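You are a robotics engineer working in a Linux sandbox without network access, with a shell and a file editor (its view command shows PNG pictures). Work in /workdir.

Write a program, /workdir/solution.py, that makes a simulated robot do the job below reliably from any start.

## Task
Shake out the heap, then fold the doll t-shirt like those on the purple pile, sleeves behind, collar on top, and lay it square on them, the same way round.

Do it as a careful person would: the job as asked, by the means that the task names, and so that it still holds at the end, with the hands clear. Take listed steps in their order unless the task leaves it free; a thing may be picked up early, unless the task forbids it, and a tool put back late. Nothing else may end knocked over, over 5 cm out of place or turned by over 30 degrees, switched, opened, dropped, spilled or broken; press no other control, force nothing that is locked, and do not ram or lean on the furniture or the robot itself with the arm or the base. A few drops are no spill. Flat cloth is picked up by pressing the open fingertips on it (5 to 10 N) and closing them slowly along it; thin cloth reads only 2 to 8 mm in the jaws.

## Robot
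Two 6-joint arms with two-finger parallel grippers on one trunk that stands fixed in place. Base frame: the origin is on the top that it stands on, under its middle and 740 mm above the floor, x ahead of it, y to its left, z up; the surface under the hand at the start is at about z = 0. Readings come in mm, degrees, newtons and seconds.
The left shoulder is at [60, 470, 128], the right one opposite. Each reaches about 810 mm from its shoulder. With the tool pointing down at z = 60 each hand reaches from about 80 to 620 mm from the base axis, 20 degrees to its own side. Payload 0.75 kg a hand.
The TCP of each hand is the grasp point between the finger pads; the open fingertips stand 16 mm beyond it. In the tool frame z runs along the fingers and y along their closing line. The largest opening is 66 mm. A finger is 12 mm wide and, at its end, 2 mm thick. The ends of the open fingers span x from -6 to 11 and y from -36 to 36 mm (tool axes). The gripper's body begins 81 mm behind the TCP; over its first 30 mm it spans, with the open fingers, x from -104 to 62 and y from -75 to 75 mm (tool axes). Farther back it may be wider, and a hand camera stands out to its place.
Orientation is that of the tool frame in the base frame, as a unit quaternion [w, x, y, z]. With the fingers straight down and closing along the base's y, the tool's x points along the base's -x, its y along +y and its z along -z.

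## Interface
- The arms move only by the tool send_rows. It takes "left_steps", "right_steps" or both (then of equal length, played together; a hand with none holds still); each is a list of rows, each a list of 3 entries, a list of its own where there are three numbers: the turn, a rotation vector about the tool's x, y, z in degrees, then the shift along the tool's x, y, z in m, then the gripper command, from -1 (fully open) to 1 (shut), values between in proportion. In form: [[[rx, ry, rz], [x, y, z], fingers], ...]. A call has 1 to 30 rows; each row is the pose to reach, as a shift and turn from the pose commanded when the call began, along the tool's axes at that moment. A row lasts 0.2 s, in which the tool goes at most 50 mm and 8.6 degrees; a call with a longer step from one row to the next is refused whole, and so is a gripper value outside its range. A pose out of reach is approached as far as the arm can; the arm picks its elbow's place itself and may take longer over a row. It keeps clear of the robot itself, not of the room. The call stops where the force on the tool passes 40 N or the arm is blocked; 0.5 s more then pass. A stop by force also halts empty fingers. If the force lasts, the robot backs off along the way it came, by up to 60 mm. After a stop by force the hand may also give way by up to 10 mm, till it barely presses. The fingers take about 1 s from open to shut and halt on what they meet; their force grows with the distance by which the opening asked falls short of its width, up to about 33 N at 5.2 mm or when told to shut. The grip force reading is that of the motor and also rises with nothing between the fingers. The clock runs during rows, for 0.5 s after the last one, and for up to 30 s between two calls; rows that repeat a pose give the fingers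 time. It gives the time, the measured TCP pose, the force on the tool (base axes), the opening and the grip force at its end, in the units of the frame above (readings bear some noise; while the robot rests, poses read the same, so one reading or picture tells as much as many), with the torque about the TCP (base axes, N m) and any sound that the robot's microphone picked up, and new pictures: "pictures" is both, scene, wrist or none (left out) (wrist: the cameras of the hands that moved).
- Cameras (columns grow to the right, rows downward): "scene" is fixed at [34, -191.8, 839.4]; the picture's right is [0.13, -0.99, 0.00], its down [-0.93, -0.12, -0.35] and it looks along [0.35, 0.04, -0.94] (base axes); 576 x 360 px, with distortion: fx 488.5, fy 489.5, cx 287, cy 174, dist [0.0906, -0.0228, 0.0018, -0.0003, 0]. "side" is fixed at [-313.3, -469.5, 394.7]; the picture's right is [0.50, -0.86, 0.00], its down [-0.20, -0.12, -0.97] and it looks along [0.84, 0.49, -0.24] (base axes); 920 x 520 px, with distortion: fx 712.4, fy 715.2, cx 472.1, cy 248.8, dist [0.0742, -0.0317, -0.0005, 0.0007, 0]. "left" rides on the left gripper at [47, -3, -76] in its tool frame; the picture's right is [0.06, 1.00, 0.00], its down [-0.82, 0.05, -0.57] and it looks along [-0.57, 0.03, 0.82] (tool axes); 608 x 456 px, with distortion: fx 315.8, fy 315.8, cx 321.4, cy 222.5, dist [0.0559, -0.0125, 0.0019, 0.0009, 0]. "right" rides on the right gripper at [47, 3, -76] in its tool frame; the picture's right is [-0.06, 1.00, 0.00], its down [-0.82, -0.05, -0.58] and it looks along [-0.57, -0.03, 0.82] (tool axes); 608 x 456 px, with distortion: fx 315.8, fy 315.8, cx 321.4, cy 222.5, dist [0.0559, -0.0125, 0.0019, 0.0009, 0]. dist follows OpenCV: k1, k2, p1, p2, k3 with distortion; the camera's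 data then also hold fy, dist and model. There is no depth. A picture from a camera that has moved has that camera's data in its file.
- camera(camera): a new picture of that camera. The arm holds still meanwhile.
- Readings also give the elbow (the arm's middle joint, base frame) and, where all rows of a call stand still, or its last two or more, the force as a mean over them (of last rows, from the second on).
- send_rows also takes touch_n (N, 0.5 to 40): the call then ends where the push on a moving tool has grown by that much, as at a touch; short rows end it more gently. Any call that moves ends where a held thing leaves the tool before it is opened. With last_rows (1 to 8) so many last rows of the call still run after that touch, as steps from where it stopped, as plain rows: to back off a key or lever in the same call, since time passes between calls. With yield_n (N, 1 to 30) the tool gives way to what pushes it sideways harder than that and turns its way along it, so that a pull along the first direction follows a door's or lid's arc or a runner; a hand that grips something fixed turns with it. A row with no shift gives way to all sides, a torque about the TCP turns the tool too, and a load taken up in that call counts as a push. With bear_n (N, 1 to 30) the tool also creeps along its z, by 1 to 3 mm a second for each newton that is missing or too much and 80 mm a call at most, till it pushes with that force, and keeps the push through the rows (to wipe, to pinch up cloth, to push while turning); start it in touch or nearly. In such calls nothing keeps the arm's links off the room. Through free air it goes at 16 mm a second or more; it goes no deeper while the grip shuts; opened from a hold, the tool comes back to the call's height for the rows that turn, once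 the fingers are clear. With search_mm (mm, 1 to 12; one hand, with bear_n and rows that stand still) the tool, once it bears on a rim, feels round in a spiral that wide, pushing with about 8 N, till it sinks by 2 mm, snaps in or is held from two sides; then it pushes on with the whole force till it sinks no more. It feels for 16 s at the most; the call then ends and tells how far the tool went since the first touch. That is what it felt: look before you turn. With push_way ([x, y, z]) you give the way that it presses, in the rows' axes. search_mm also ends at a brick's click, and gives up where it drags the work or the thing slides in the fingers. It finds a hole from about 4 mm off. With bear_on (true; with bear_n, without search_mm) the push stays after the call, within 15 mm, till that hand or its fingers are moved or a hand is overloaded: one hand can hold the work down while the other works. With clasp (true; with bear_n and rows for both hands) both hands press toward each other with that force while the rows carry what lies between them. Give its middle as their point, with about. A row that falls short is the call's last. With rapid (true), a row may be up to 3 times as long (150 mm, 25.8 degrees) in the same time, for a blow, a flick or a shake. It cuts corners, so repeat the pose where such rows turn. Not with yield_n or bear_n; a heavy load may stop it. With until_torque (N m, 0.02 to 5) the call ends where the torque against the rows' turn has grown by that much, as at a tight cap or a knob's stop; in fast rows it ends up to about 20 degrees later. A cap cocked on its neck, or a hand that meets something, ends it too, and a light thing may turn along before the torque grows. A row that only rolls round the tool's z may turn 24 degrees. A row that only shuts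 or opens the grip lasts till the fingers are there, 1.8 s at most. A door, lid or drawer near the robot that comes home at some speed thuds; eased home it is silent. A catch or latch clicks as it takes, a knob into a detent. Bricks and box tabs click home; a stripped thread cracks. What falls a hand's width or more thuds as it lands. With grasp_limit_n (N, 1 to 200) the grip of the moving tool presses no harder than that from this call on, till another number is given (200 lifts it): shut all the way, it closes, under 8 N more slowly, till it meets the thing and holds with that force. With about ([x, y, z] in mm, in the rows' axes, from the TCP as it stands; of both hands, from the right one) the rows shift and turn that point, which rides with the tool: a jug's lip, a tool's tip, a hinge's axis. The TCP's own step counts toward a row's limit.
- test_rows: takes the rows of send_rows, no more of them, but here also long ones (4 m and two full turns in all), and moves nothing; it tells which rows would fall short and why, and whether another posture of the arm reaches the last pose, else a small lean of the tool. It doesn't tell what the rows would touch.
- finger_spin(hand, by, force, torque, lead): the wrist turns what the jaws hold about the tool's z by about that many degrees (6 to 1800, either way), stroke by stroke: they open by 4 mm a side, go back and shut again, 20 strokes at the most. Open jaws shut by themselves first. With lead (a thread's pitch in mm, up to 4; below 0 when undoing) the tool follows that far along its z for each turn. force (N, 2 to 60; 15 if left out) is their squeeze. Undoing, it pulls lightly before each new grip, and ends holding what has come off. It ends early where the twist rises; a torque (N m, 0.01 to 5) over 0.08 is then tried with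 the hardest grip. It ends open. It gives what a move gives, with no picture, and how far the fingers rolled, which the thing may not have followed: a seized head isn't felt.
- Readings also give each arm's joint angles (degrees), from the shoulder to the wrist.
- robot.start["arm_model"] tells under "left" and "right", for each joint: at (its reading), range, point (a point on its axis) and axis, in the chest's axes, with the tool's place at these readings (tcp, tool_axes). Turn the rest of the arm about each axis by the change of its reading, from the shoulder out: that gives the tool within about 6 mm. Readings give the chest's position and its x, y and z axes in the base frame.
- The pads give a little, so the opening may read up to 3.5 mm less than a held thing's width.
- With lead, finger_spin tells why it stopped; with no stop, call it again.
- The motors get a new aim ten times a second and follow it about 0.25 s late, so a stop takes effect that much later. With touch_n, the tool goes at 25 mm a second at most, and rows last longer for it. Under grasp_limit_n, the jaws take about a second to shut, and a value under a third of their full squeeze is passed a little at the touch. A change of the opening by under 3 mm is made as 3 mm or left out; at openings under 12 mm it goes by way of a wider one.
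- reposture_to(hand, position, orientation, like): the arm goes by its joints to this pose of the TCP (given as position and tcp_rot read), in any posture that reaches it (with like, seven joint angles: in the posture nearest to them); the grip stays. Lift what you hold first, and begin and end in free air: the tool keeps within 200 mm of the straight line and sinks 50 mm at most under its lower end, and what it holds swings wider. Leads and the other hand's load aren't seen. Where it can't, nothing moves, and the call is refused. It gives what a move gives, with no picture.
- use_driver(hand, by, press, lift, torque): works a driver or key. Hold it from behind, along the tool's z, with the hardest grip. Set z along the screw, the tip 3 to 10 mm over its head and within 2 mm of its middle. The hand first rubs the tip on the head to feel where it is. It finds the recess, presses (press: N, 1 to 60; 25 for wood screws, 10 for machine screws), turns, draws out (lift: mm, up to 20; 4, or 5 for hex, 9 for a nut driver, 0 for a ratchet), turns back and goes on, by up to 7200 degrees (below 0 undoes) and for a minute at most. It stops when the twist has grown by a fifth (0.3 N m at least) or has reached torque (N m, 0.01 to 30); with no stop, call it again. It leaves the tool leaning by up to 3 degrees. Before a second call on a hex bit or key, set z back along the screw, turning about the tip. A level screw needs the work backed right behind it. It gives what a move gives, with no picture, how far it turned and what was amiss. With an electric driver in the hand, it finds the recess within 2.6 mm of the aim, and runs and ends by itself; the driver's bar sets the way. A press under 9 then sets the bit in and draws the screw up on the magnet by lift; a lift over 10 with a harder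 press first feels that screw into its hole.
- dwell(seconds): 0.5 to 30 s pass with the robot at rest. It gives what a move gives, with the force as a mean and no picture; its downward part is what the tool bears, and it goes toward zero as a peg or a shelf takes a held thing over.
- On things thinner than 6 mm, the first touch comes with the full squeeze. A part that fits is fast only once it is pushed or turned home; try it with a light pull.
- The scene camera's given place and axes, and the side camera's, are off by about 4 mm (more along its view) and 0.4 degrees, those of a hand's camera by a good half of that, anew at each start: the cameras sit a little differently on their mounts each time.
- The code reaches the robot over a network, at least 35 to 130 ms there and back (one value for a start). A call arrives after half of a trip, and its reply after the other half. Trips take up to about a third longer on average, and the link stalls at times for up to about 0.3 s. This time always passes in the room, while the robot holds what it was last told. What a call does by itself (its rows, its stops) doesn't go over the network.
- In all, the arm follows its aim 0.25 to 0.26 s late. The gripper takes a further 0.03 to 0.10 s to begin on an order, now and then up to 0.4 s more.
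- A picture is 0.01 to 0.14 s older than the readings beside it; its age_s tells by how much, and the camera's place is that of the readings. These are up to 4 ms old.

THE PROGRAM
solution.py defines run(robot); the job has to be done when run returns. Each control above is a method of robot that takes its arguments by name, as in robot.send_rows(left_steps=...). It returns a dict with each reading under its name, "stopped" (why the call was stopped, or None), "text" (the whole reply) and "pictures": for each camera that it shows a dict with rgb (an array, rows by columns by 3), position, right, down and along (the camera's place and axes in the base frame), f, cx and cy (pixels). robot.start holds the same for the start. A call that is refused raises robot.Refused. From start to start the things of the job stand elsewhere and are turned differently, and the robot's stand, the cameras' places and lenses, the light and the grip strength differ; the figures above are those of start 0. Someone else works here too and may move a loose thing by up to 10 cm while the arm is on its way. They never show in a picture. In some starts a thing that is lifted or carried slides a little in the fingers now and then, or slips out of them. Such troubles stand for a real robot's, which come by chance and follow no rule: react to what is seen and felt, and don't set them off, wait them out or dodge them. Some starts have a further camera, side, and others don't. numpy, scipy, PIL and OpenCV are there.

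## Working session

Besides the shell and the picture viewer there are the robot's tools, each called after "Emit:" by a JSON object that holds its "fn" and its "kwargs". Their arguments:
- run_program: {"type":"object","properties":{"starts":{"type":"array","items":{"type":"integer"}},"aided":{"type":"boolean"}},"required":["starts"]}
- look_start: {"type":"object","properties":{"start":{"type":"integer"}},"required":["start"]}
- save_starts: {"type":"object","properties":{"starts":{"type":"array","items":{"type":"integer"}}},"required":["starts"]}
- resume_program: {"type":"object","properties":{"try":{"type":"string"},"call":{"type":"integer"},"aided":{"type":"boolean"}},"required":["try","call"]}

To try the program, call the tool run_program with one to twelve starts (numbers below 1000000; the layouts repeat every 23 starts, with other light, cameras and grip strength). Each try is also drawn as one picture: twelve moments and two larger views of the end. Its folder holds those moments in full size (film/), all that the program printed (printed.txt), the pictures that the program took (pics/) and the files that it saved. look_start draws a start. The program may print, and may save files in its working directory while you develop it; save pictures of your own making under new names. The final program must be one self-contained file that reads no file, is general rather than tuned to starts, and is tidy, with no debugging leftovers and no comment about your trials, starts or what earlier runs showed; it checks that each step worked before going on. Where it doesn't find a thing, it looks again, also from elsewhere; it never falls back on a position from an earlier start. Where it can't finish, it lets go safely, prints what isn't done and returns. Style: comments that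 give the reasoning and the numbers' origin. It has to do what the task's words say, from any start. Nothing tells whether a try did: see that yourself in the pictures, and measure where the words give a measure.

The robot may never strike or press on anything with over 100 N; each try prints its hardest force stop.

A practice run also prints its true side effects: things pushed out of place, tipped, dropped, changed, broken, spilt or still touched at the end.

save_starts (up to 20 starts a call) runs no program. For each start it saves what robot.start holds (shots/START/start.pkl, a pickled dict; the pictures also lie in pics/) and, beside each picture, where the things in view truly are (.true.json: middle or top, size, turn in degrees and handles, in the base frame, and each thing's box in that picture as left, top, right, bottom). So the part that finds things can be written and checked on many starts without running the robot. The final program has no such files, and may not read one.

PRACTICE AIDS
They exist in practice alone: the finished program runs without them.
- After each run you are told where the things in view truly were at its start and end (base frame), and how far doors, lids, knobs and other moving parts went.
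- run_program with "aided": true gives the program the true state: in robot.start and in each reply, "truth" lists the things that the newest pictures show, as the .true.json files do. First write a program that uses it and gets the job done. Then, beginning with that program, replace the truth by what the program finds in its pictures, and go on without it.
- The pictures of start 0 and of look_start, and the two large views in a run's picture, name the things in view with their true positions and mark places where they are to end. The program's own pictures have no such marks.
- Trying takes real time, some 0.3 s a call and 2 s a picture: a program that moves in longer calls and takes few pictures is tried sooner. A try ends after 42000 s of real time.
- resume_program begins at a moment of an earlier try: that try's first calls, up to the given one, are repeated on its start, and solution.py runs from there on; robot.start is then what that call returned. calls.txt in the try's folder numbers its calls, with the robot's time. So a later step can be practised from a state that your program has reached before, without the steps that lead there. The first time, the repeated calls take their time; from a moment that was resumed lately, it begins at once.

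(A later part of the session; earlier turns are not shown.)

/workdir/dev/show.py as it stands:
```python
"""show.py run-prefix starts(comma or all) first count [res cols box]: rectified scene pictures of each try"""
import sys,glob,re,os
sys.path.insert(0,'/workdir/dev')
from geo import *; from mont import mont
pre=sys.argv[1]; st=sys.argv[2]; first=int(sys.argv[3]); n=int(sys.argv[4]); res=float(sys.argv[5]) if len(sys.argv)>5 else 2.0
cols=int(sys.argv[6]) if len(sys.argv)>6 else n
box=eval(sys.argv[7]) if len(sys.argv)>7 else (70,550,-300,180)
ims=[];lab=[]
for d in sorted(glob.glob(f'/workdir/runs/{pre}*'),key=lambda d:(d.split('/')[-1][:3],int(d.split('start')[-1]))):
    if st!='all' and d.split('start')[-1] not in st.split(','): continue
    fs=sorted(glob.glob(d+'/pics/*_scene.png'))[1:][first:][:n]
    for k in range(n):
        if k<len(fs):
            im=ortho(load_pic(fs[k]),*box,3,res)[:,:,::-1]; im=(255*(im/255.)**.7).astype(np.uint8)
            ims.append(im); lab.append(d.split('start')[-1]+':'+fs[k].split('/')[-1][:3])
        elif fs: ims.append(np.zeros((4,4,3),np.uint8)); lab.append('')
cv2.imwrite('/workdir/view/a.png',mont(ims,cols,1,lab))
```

```bash
cd /workdir; python3 dev/show.py 025 all 1 9 2.1 9 "(90,570,-320,160)"; for d in runs/025_*; do echo $d; grep -h "^yoke\|^body\|HALT\|^packet\|^pile\|^final\|^length\|TEXT\|LOST" $d/log.txt | cut -c1-110 | tr '\n' ';'; echo; done
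```

```text
runs/025_start0
   TEXT stopped in row 8 (left hand): the held thing left the tool; the commanded pose is now the measured one;yoke [446.6 -72.2] -1.0 2.2;length 218.8;yoke [491.6 -65.8] 3.0 2.1;body [ 308.8 -239.6] -99.0 5.7;HALT the shirt lies out of reach;
runs/025_start1
yoke [448.6 -84.5] -2.0 2.9;length 204.9;yoke [489.3 -66.8] 14.0 3.4;body [ 302.9 -260.2] -97.0 7.7;HALT not flat;
runs/025_start10
yoke [ 444.4 -156.3] -19.0 3.0;length 210.5;yoke [498.5 -65.9] 9.0 1.9;body [ 269.2 -222.9] -112.0 7.8;HALT not flat;
runs/025_start12
yoke [444.1 -65.7] -1.0 2.3;length 214.2;yoke [486.5 -55.9] 7.0 2.2;body [ 307.8 -240.3] -101.0 8.1;HALT not flat;
runs/025_start2
yoke [449.6 -76. ] 0.0 2.3;length 215.6;yoke [490.5 -61.9] 9.0 2.2;body [ 288.7 -241.8] -104.0 7.4;HALT not flat;
runs/025_start20
yoke [ 428.1 -174.1] -23.0 3.1;length 214.9;yoke [468.5 -90.9] 9.0 2.3;body [ 298.7 -281.8] -86.0 7.6;HALT not flat;
runs/025_start3
yoke [437.1 -83.5] -2.0 2.8;length 193.4;yoke [ 468.3 -179.8] -26.0 3.3;HALT the shirt lies out of reach;
runs/025_start5
   TEXT stopped in row 7 (left hand): the held thing left the tool; the commanded pose is now the measured one;LOST t=15.2 | l [331  23   9] e=[0 0 0] w=0.0 j=[ 19  44 -49][-19  44  49] | r [ 364 -173  232] e=[0 0 0] w=4.;HALT the shirt slipped;
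```

View /workdir/view/a.png

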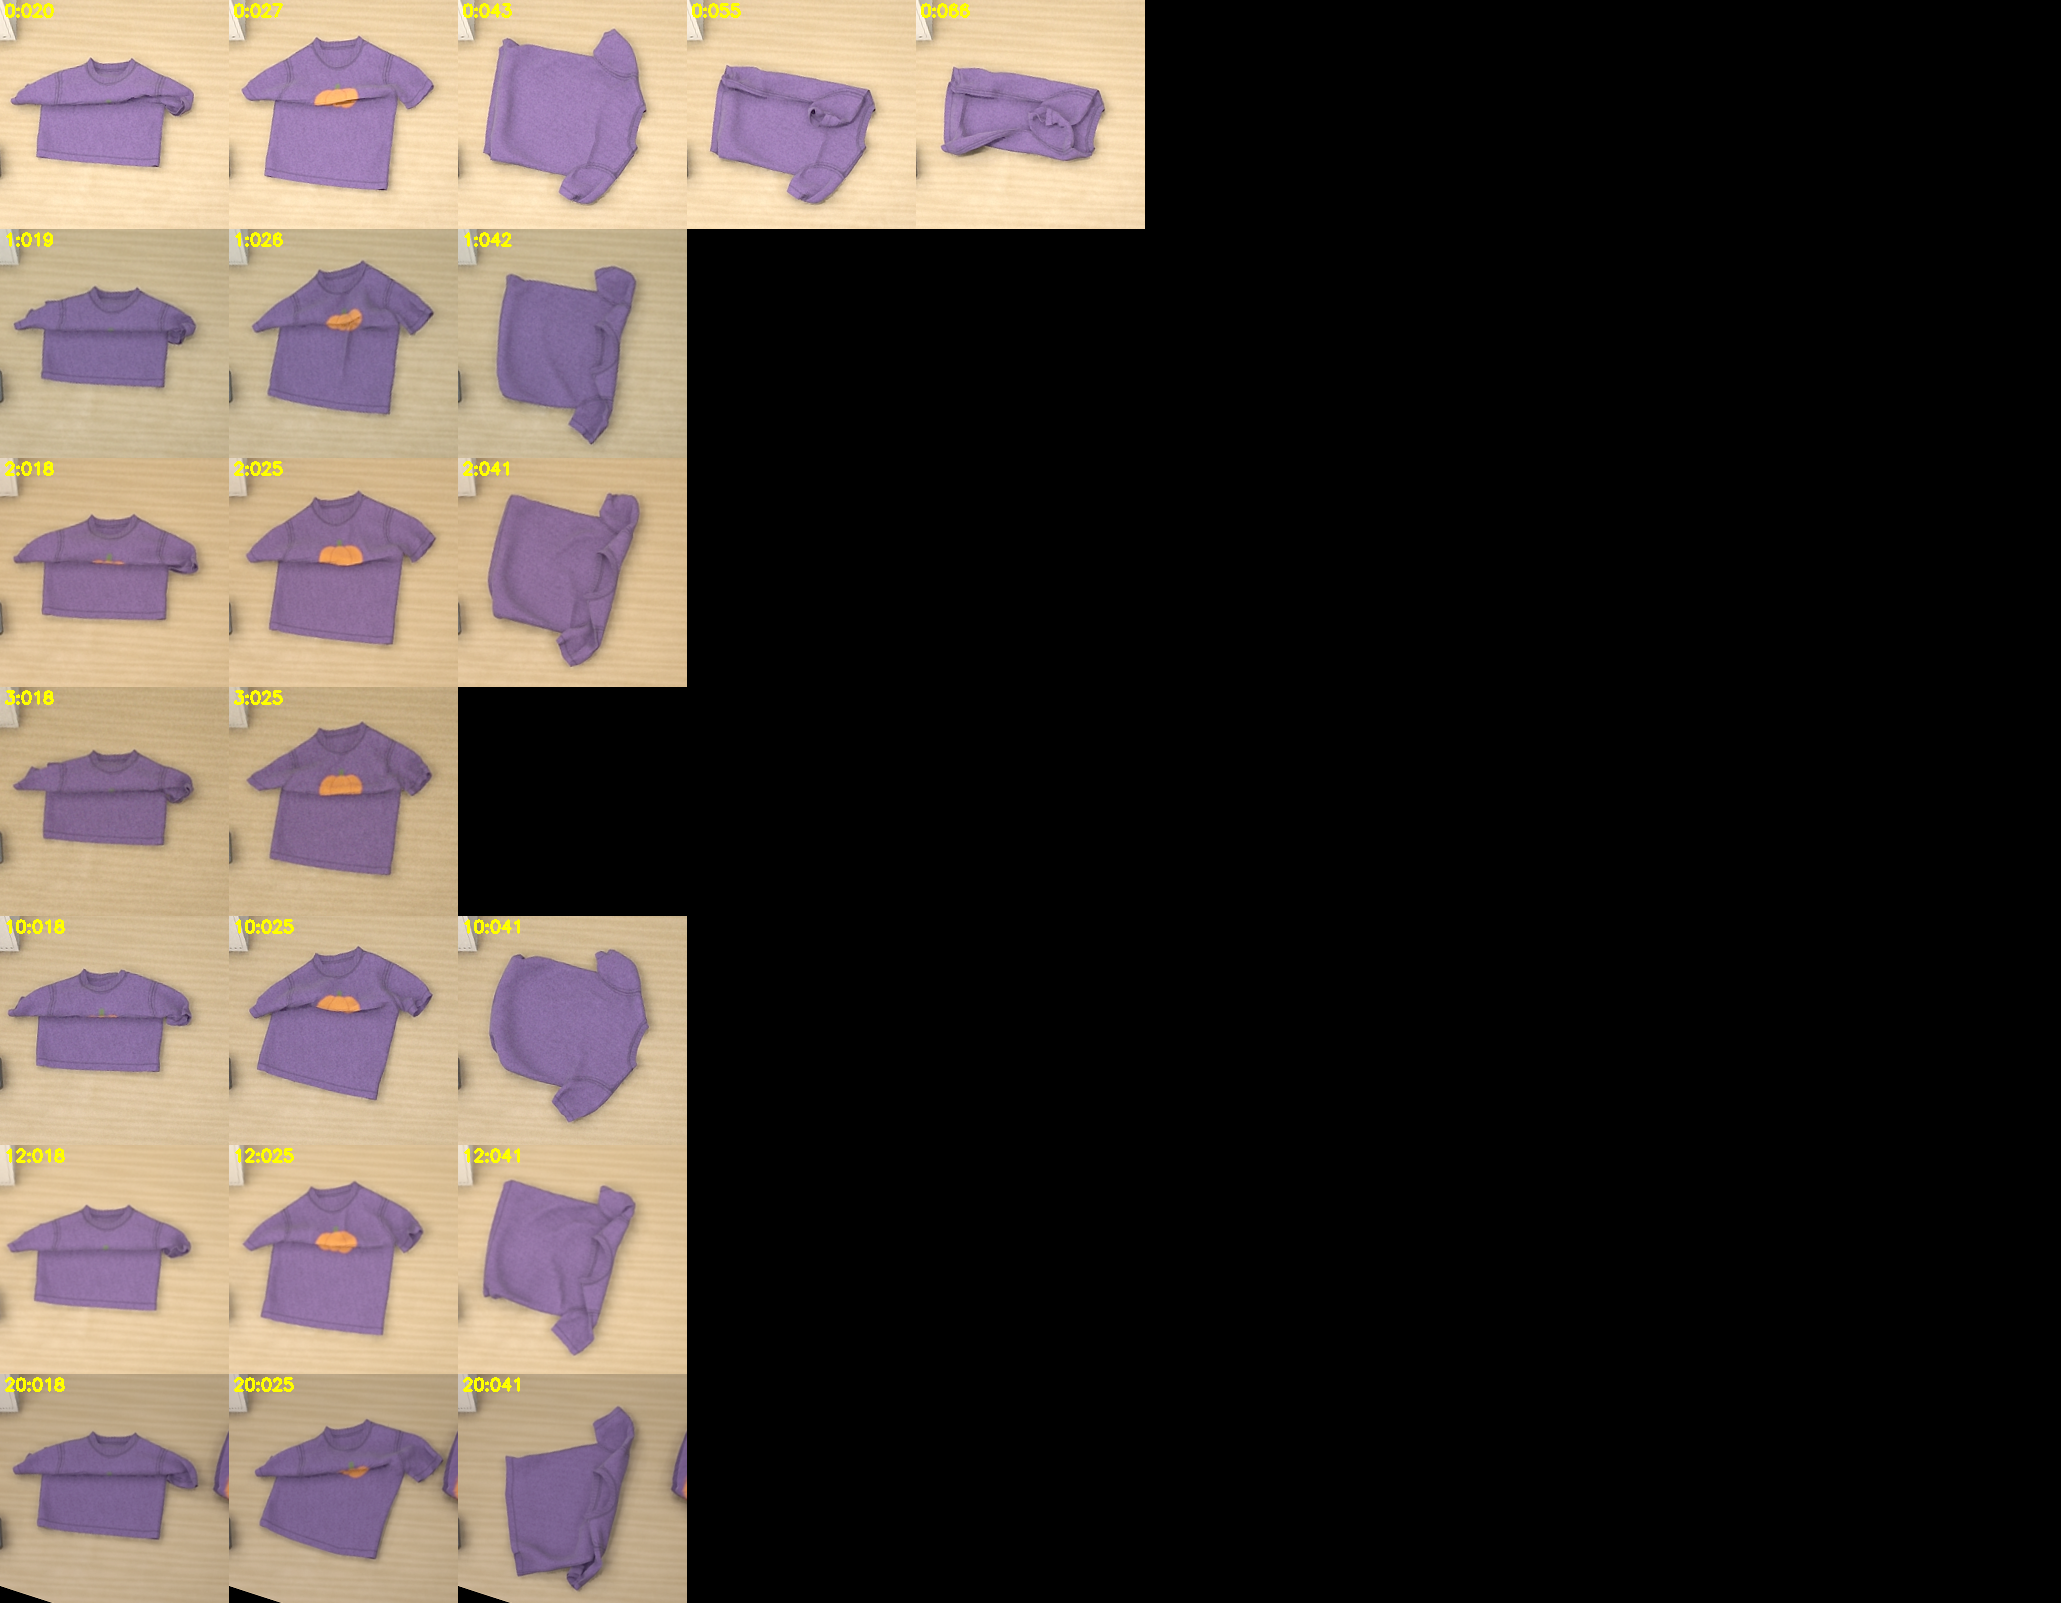

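```bash
cd /workdir; ls dev; wc -l dev/*.py; cat dev/core.py
```

```text
build.sh
core.py
core_old.py
dbg.py
e1.py
e2.py
e3.py
e4.py
e5.py
e6.py
e7.py
e8.py
e9.py
f1.py
f3.py
f4.py
f7.py
fake.py
geo.py
job.py
job_014.py
lib0.py
list.py
mont.py
sheet.py
show.py
x1.py
x2.py
x3.py
x4.py
x5.py
x6.py
x7.py
   384 dev/core.py
   301 dev/core_old.py
    35 dev/dbg.py
    20 dev/e1.py
    12 dev/e2.py
    18 dev/e3.py
    12 dev/e4.py
    68 dev/e5.py
   111 dev/e6.py
    29 dev/e7.py
    78 dev/e8.py
   108 dev/e9.py
     8 dev/f1.py
    14 dev/f3.py
     5 dev/f4.py
    18 dev/f7.py
    28 dev/fake.py
    30 dev/geo.py
   108 dev/job.py
   234 dev/job_014.py
   105 dev/lib0.py
    19 dev/list.py
    14 dev/mont.py
    14 dev/sheet.py
    17 dev/show.py
   122 dev/x1.py
    29 dev/x2.py
   154 dev/x3.py
   151 dev/x4.py
   149 dev/x5.py
   147 dev/x6.py
   183 dev/x7.py
  2725 total
from collections import namedtuple

import cv2
import numpy as np
from scipy.spatial.transform import Rotation as Rot

HANDS = ('left', 'right')
TIP = 16.0
UP = np.array([0.0, 0.0, 1.0])
UPPER_ARM, FOREARM, HAND = 306.0, 300.0, 216.0
SHOULDER = {'left': np.array([60.0, 470.0, 128.0]), 'right': np.array([60.0, -470.0, 128.0])}
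HAND_BALLS = np.array([[0, 0, -20, 18], [0, 20, -60, 25], [0, -20, -60, 25], [0, 48, -108, 30], [0, -48, -108, 30],
                       [0, 0, -115, 42], [52, 0, -92, 18], [-95, 0, -135, 38], [0, 0, -170, 42], [0, 0, -216, 48]], float)


def unit(deg):
    return np.array([np.cos(np.radians(deg)), np.sin(np.radians(deg))])


def heading(v):
    return float(np.degrees(np.arctan2(v[1], v[0])))


def wrap(deg):
    return (deg + 180.0) % 360.0 - 180.0


def at(xy, z):
    return np.array([xy[0], xy[1], float(z)])


def radial(hand, xy):
    return heading(np.asarray(xy[:2]) - SHOULDER[hand][:2])


def leaning(lean):
    return cv2.Rodrigues(np.radians([lean[1], -lean[0], 0.0]))[0]


class Pose(namedtuple('Pose', 'tip yaw lean width')):
    @property
    def axes(self):
        c, s = unit(self.yaw)
        return leaning(self.lean) @ np.array([[-c, -s, 0.0], [-s, c, 0.0], [0.0, 0.0, -1.0]])

    def but(self, **changes):
        return self._replace(**changes)

    def shifted(self, xy, z=0.0):
        return self.but(tip=self.tip + at(xy, z))

    def toward(self, other, part):
        return Pose(*(a + part * (b - a) for a, b in zip(self[:3], other[:3])), other.width)


UPRIGHT = np.zeros(2)
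STILL = np.zeros(2)


def elbow_of(hand, wrist):
    d = wrist - SHOULDER[hand]
    r, span = np.hypot(d[0], d[1]), np.linalg.norm(d)
    cosine = (span ** 2 + UPPER_ARM ** 2 - FOREARM ** 2) / (2 * span * UPPER_ARM)
    rise = np.arctan2(d[2], r) + np.arccos(np.clip(cosine, -1, 1))
    return SHOULDER[hand] + UPPER_ARM * at(d[:2] / r * np.cos(rise), np.sin(rise))


def wrist_angles(hand, pose):
    """Forearm roll, wrist bend and tool roll in degrees, and how far the tool dips under the forearm's line."""
    _, closing, along = pose.axes.T
    wrist = pose.tip - HAND * along
    forearm = (wrist - elbow_of(hand, wrist)) / FOREARM
    hinge = at(unit(radial(hand, wrist) + 90.0), 0.0)
    dip, swerve = along @ np.cross(hinge, forearm), along @ hinge
    hinge = np.cross(forearm, along)
    return np.degrees([np.arctan2(swerve, dip), np.arccos(np.clip(along @ forearm, -1, 1)),
                       np.arctan2(np.cross(hinge, closing) @ along, hinge @ closing), np.arcsin(np.clip(dip, -1, 1))])


def strain(hand, pose):
    """0 where the arm takes the pose with ease, else roughly mm beyond."""
    axes = pose.axes
    wrist = pose.tip - HAND * axes[:, 2]
    elbow = elbow_of(hand, wrist)
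    _, bend, _, dip = wrist_angles(hand, pose)
    lowest = (pose.tip[2] + HAND_BALLS[3:, :3] @ axes[2] - HAND_BALLS[3:, 3]).min()
    excess = (np.linalg.norm(wrist - SHOULDER[hand]) - 585.0, 4.0 * (bend - 120.0), 4.0 * (15.0 - dip), -512.0 - elbow[1],
              240.0 - elbow[2], 22.0 - lowest)
    return sum(max(0.0, e) for e in excess)


def eased(hand, pose):
    least = strain(hand, pose)
    best, outward = pose, unit(radial(hand, pose.tip))
    for extra in sorted(np.arange(-50.0, 76.0, 1.5), key=abs):
        if least == 0:
            break
        option = pose.but(lean=pose.lean + extra * outward)
        excess = strain(hand, option)
        if excess < least:
            least, best = excess, option
    return best


def balls(hand, pose):
    centres = pose.tip + HAND_BALLS[:, :3] @ pose.axes.T
    forearm = np.linspace(centres[-1], elbow_of(hand, centres[-1]), 5)[1:]
    return np.vstack([centres, forearm]), np.append(HAND_BALLS[:, 3], [38.0] * 4)


def clearance(left, right):
    (a, ra), (b, rb) = balls('left', left), balls('right', right)
    return (np.linalg.norm(a[:, None] - b, axis=-1) - ra[:, None] - rb).min()


def room(hand, pose):
    centres, radii = balls(hand, pose)
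    return min((np.hypot(centres[:, 0], centres[:, 1]) - radii).min() - 40.0, (centres[:, 1] - radii).min() + 630.0,
               690.0 - (centres[:, 0] + radii).max())


def rows_between(a, b, step, turn=8.0):
    (ra, rb) = a.axes, b.axes
    shift = np.linalg.norm(b.tip - a.tip - TIP * (rb[:, 2] - ra[:, 2]))
    return max(1, int(np.ceil(max(shift / step, np.degrees(Rot.from_matrix(ra.T @ rb).magnitude()) / turn))))


class Halt(Exception):
    pass


class Arms:
    def __init__(self, robot):
        self.robot = robot
        self.reading = dict(robot.start)
        self.pose = {hand: self.measured(hand) for hand in HANDS}

    def measured(self, hand):
        w, x, y, z = self.reading[hand + '_tcp_rot']
        axes = Rot.from_quat([x, y, z, w]).as_matrix()
        tip = np.array(self.reading[hand + '_position']) + TIP * axes[:, 2]
        lean = np.degrees(np.arccos(np.clip(-axes[2, 2], -1, 1))) * unit(heading(axes[:, 2]))
        yaw = heading(leaning(lean).T @ axes[:, 1]) - 90.0
        width = self.width(hand)
        return Pose(tip, radial(hand, tip) + wrap(yaw - radial(hand, tip)), lean, width if width > 14 else 0.0)

    def width(self, hand):
        return self.reading[hand + '_grip_width']

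    def picture(self, camera):
        reply = self.robot.camera(camera=camera)
        self.reading.update(reply)
        return reply['pictures'][camera]

    def play(self, rows, **options):
        audit(self, rows)
        for first in range(0, len(next(iter(rows.values()))), 30):
            batch = {hand: poses[first:first + 30] for hand, poses in rows.items()}
            steps = {}
            for hand, poses in batch.items():
                base = self.pose[hand].axes
                origin = self.pose[hand].tip - TIP * base[:, 2]
                steps[hand + '_steps'] = [
                    [np.degrees(Rot.from_matrix(base.T @ pose.axes).as_rotvec()).tolist(),
                     (base.T @ (pose.tip - TIP * pose.axes[:, 2] - origin) / 1000.0).tolist(),
                     float(np.clip(1.0 - pose.width / 33.0, -1, 1))] for pose in poses]
            reply = self.robot.send_rows(**steps, **options)
            self.reading.update(reply)
            note(reply)
            cut_short = reply['stopped'] or 'out of reach' in reply['text']
            for hand, poses in batch.items():
                self.pose[hand] = poses[-1]
                if cut_short:
                    self.pose[hand] = self.measured(hand).but(width=poses[0].width)
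                elif 'bear_n' in options:
                    self.pose[hand] = poses[-1].but(tip=at(poses[-1].tip, self.measured(hand).tip[2] - 7.0))
            if cut_short:
                return False
        return True

    def move(self, ways, step=45.0, rest=0, **options):
        legs = max(len(way) for way in ways.values())
        rows = {hand: [self.pose[hand]] for hand in ways}
        for leg in range(legs):
            start = {hand: rows[hand][-1] for hand in ways}
            goal = {hand: eased(hand, way[min(leg, len(way) - 1)]) for hand, way in ways.items()}
            count = max(max(rows_between(start[hand], goal[hand], 0.95 * step, 7.5),
                            int(abs(goal[hand].yaw - start[hand].yaw) / 7.5)) for hand in ways)
            for part in np.arange(1, count + 1) / count:
                last = {hand: rows[hand][-1] for hand in ways}
                aim = {hand: eased(hand, start[hand].toward(goal[hand], part)) for hand in ways}
                pieces = max(rows_between(last[hand], aim[hand], step, 8.4) for hand in ways)
                for hand in ways:
                    rows[hand] += [last[hand].toward(aim[hand], (k + 1) / pieces) for k in range(pieces)]
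        return self.play({hand: poses[1:] + poses[-1:] * rest for hand, poses in rows.items()}, **options)

    def pinch(self, sweeps, force=7.0):
        down = np.mean([self.pose[hand].axes.T @ -UP for hand in sweeps], axis=0)
        parts = [0.0] * 5 + [0.14, 0.28, 0.42, 0.56, 0.68] + [1.0] * 4
        rows = {hand: [self.pose[hand].shifted(part * sweep).but(width=(1 - part) * self.pose[hand].width) for part in parts]
                for hand, sweep in sweeps.items()}
        options = dict(bear_n=force, push_way=(down / np.linalg.norm(down)).tolist())
        if not self.play(rows, **options):
            self.play({hand: [self.pose[hand].but(width=0.0)] * 5 for hand in sweeps}, **options)


# ---------------------------------------------------------------- seeing
CELL = 2.0
ORIGIN = np.array([0.0, -660.0])
GRID = np.stack(np.meshgrid(np.arange(350) * CELL, np.arange(500) * CELL, indexing='ij'), -1) + ORIGIN


def project(picture, points):
    d = points - picture['position']
    depth = d @ picture['along']
    x, y = d @ picture['right'] / np.maximum(depth, 1), d @ picture['down'] / np.maximum(depth, 1)
    k1, k2, p1, p2, k3 = picture.get('dist', np.zeros(5))
    r2 = np.minimum(x * x + y * y, 2.5)
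    gain = 1 + r2 * (k1 + r2 * (k2 + r2 * k3))
    u = picture['cx'] + picture['f'] * (x * gain + 2 * p1 * x * y + p2 * (r2 + 2 * x * x))
    v = picture['cy'] + picture.get('fy', picture['f']) * (y * gain + p1 * (r2 + 2 * y * y) + 2 * p2 * x * y)
    return np.where(depth > 1, u, -1).astype(np.float32), v.astype(np.float32)


class View:
    def __init__(self, picture, height=3.0, grid=GRID):
        self.picture, self.grid = picture, grid
        u, v = project(picture, np.dstack([grid, np.full(grid.shape[:2], height)]))
        rgb = cv2.GaussianBlur(picture['rgb'].astype(np.float32), (0, 0), 0.6)
        self.rgb = cv2.remap(rgb, u, v, cv2.INTER_LINEAR)
        self.inside = (u >= 0) & (v >= 0) & (u <= rgb.shape[1] - 1) & (v <= rgb.shape[0] - 1)
        tone = np.log(self.rgb + 4.0)
        blue, red = tone[..., 2] - tone[..., 1], tone[..., 0] - tone[..., 1]
        self.purple = self.inside & (blue > 0.14) & (red > 0.08)
        self.orange = self.inside & (blue < -0.58) & (red > 0.4)
        self.cloth = self.purple | self.orange | (self.inside & (red > 0.36))
        self.wood = self.inside & ~self.cloth & (blue < -0.12) & (self.rgb[..., 1] > 60)


def disc(mm):
    size = 2 * int(round(mm / CELL)) + 1
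    return cv2.getStructuringElement(cv2.MORPH_ELLIPSE, (size, size))


def cell_of(xy):
    return tuple(np.clip(np.round((np.asarray(xy[:2]) - ORIGIN) / CELL).astype(int), 0, np.array(GRID.shape[:2]) - 1))


def patches(view):
    mask = cv2.morphologyEx(view.cloth.astype(np.uint8), cv2.MORPH_OPEN, disc(4))
    count, labels = cv2.connectedComponents(mask)
    found = []
    for k in range(1, count):
        patch = (labels == k).astype(np.uint8)
        if (view.purple & (patch > 0)).sum() * CELL ** 2 > 3000:
            cv2.drawContours(patch, cv2.findContours(patch, cv2.RETR_EXTERNAL, cv2.CHAIN_APPROX_NONE)[0], -1, 1, -1)
            found.append(patch > 0)
    return found


def outline(mask):
    contour = max(cv2.findContours(mask.astype(np.uint8), cv2.RETR_EXTERNAL, cv2.CHAIN_APPROX_NONE)[0], key=len)
    return contour[:, 0, ::-1] * CELL + ORIGIN


def depth_map(mask, known=True):
    inside, outside = (cv2.distanceTransform(m.astype(np.uint8), cv2.DIST_L2, 5) for m in (mask | np.logical_not(known), ~mask))
    return CELL * np.clip(np.where(mask, inside, -outside), -100, 100)


def hand_offset(picture, mask, xy):
    """Shift from where the map has the cloth to where the hand's camera sees it."""
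    view = View(picture)
    near = np.linalg.norm(GRID - xy[:2], axis=-1) < 55
    seen = (view.cloth.astype(np.float32) - view.wood) * near
    i, j = cell_of(xy)
    pad, reach = 30, 12
    seen = np.pad(seen, 60)[i + 60 - pad:i + 61 + pad, j + 60 - pad:j + 61 + pad]
    known = np.pad(np.clip(depth_map(mask) / 4.0, -1, 1), 60, constant_values=-1)
    known = known[i + 60 - pad - reach:i + 61 + pad + reach, j + 60 - pad - reach:j + 61 + pad + reach]
    score = cv2.matchTemplate(known.astype(np.float32), seen, cv2.TM_CCORR) / max(np.abs(seen).sum(), 1)
    shifts = -CELL * (np.stack(np.meshgrid(*[np.arange(-reach, reach + 1)] * 2, indexing='ij'), -1))
    best = np.unravel_index(np.argmax(score - 1.5e-4 * (shifts ** 2).sum(-1)), score.shape)
    return shifts[best], float(score[best])


def sample(field, points):
    index = np.clip(np.round((points - ORIGIN) / CELL).astype(int), 0, np.array(field.shape) - 1)
    return field[index[..., 0], index[..., 1]]


# ---------------------------------------------------------------- the shirt's pattern
NECK, SHOULDER_END, ARMPIT, HEM = (0.0, 41.0), (-33.0, 105.0), (-135.0, 128.0), (-338.0, 128.0)


def mirrored(points):
    return [(a, -b) for a, b in reversed(points)]


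def edge_points(*lines):
    """Points and outward normals along polylines that run anticlockwise round the cloth."""
    points, normals = [], []
    for line in lines:
        for a, b in zip(np.array(line[:-1], float), np.array(line[1:], float)):
            length = np.linalg.norm(b - a)
            count = max(2, int(length / 10))
            points += [a + (b - a) * (k + 0.5) / count for k in range(count)]
            normals += [np.array([b[1] - a[1], a[0] - b[0]]) / length] * count
    return np.array(points), np.array(normals)


YOKE_LINE = mirrored([(-9.0, 18.0), NECK, SHOULDER_END]) + [(-9.0, 18.0), NECK, SHOULDER_END]
HEM_LINE = [(-200.0, 128.0), HEM] + mirrored([(-200.0, 128.0), HEM])
YOKE, SKIRT, BODY = edge_points(YOKE_LINE), edge_points(HEM_LINE), edge_points(YOKE_LINE, HEM_LINE)


class Frame:
    def __init__(self, origin, angle):
        self.origin, self.angle = np.array(origin, float), wrap(angle)
        self.ahead, self.left = unit(angle), unit(angle + 90.0)

    def place(self, points):
        return self.origin + np.asarray(points, float) @ np.array([self.ahead, self.left])

    def toward(self, other, part):
        return Frame(self.origin + part * (other.origin - self.origin), self.angle + part * wrap(other.angle - self.angle))

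    def local(self, points):
        return (np.asarray(points, float) - self.origin) @ np.array([self.ahead, self.left]).T


def fit_edges(parts, centre, reach, angles):
    """The frame in which patterns best match their masks, and the mean misfit in mm.

    parts: (mask, known, pattern). The pattern's middle is sought within reach of centre.
    """
    anchor = parts[0][2][0].mean(0)
    probes = [(np.where(known, depth_map(mask, known), np.nan), np.vstack([points - 4 * normals, points + 4 * normals]) - anchor,
               np.repeat([4.0, -4.0], len(points))) for mask, known, (points, normals) in parts]

    def misfit(spots, angle):
        turning = np.array([unit(angle), unit(angle + 90.0)])
        errors = np.hstack([np.abs(sample(depth, spots[:, None] + points @ turning) - wanted) for depth, points, wanted in probes])
        return np.nan_to_num(np.minimum(errors, 15.0), nan=4.0).mean(1)

    def best_of(centre, reach, step, choices):
        spots = centre + np.stack(np.meshgrid(*[np.arange(-reach, reach + 0.1, step)] * 2), -1).reshape(-1, 2)
        table = np.array([misfit(spots, angle) for angle in choices])
        k, n = np.unravel_index(table.argmin(), table.shape)
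        return table[k, n], spots[n], choices[k]

    _, spot, angle = best_of(centre, reach, 7.0, angles)
    cost, spot, angle = best_of(spot, 9.0, 1.5, angle + np.arange(-6.0, 6.1, 1.0))
    return Frame(spot - anchor @ np.array([unit(angle), unit(angle + 90.0)]), angle), float(cost)


ALL_ROUND = np.arange(0.0, 360.0, 6.0)
PILE_SIDE = [(74.0, 15.0), (84.0, 38.0), (72.0, 52.0), (66.0, 72.0), (40.0, 80.0), (-66.0, 73.0), (-86.0, 59.0)]
PRINT_SIDE = [(-25.0, 28.0), (-45.0, 46.0), (-72.0, 46.0), (-86.0, 32.0)]


def ring(side):
    return edge_points(mirrored(side) + side + mirrored(side)[:1])


def fit_pile(view, patch):
    known = view.cloth | view.wood
    centre = GRID[patch].mean(0)
    wall = (view.picture['position'][:2] - centre) * 22.0 / view.picture['position'][2]
    top = patch & (sample(patch | ~known, GRID + wall))
    return fit_edges([(top, known, ring(PILE_SIDE)), (view.orange & patch, known, ring(PRINT_SIDE))], centre, 63.0, ALL_ROUND)


def fit_shirt(view, patch, pattern, angles=ALL_ROUND):
    cells = GRID[patch]
    return fit_edges([(patch, view.cloth | view.wood, pattern)], (cells.min(0) + cells.max(0)) / 2, 168.0 if pattern is not BODY else 70.0, angles)


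def fit_box(patch, angle):
    """The frame in the middle of the tightest box near this direction, and the box's length and width."""
    edge = outline(patch)
    spans = {a: np.percentile(Frame(STILL, a).local(edge), (4, 96), axis=0) for a in angle + np.arange(-25.0, 25.1, 1.0)}
    angle = min(spans, key=lambda a: np.prod(spans[a][1] - spans[a][0]))
    return Frame(Frame(STILL, angle).place(spans[angle].mean(0)), angle), spans[angle][1] - spans[angle][0]
```

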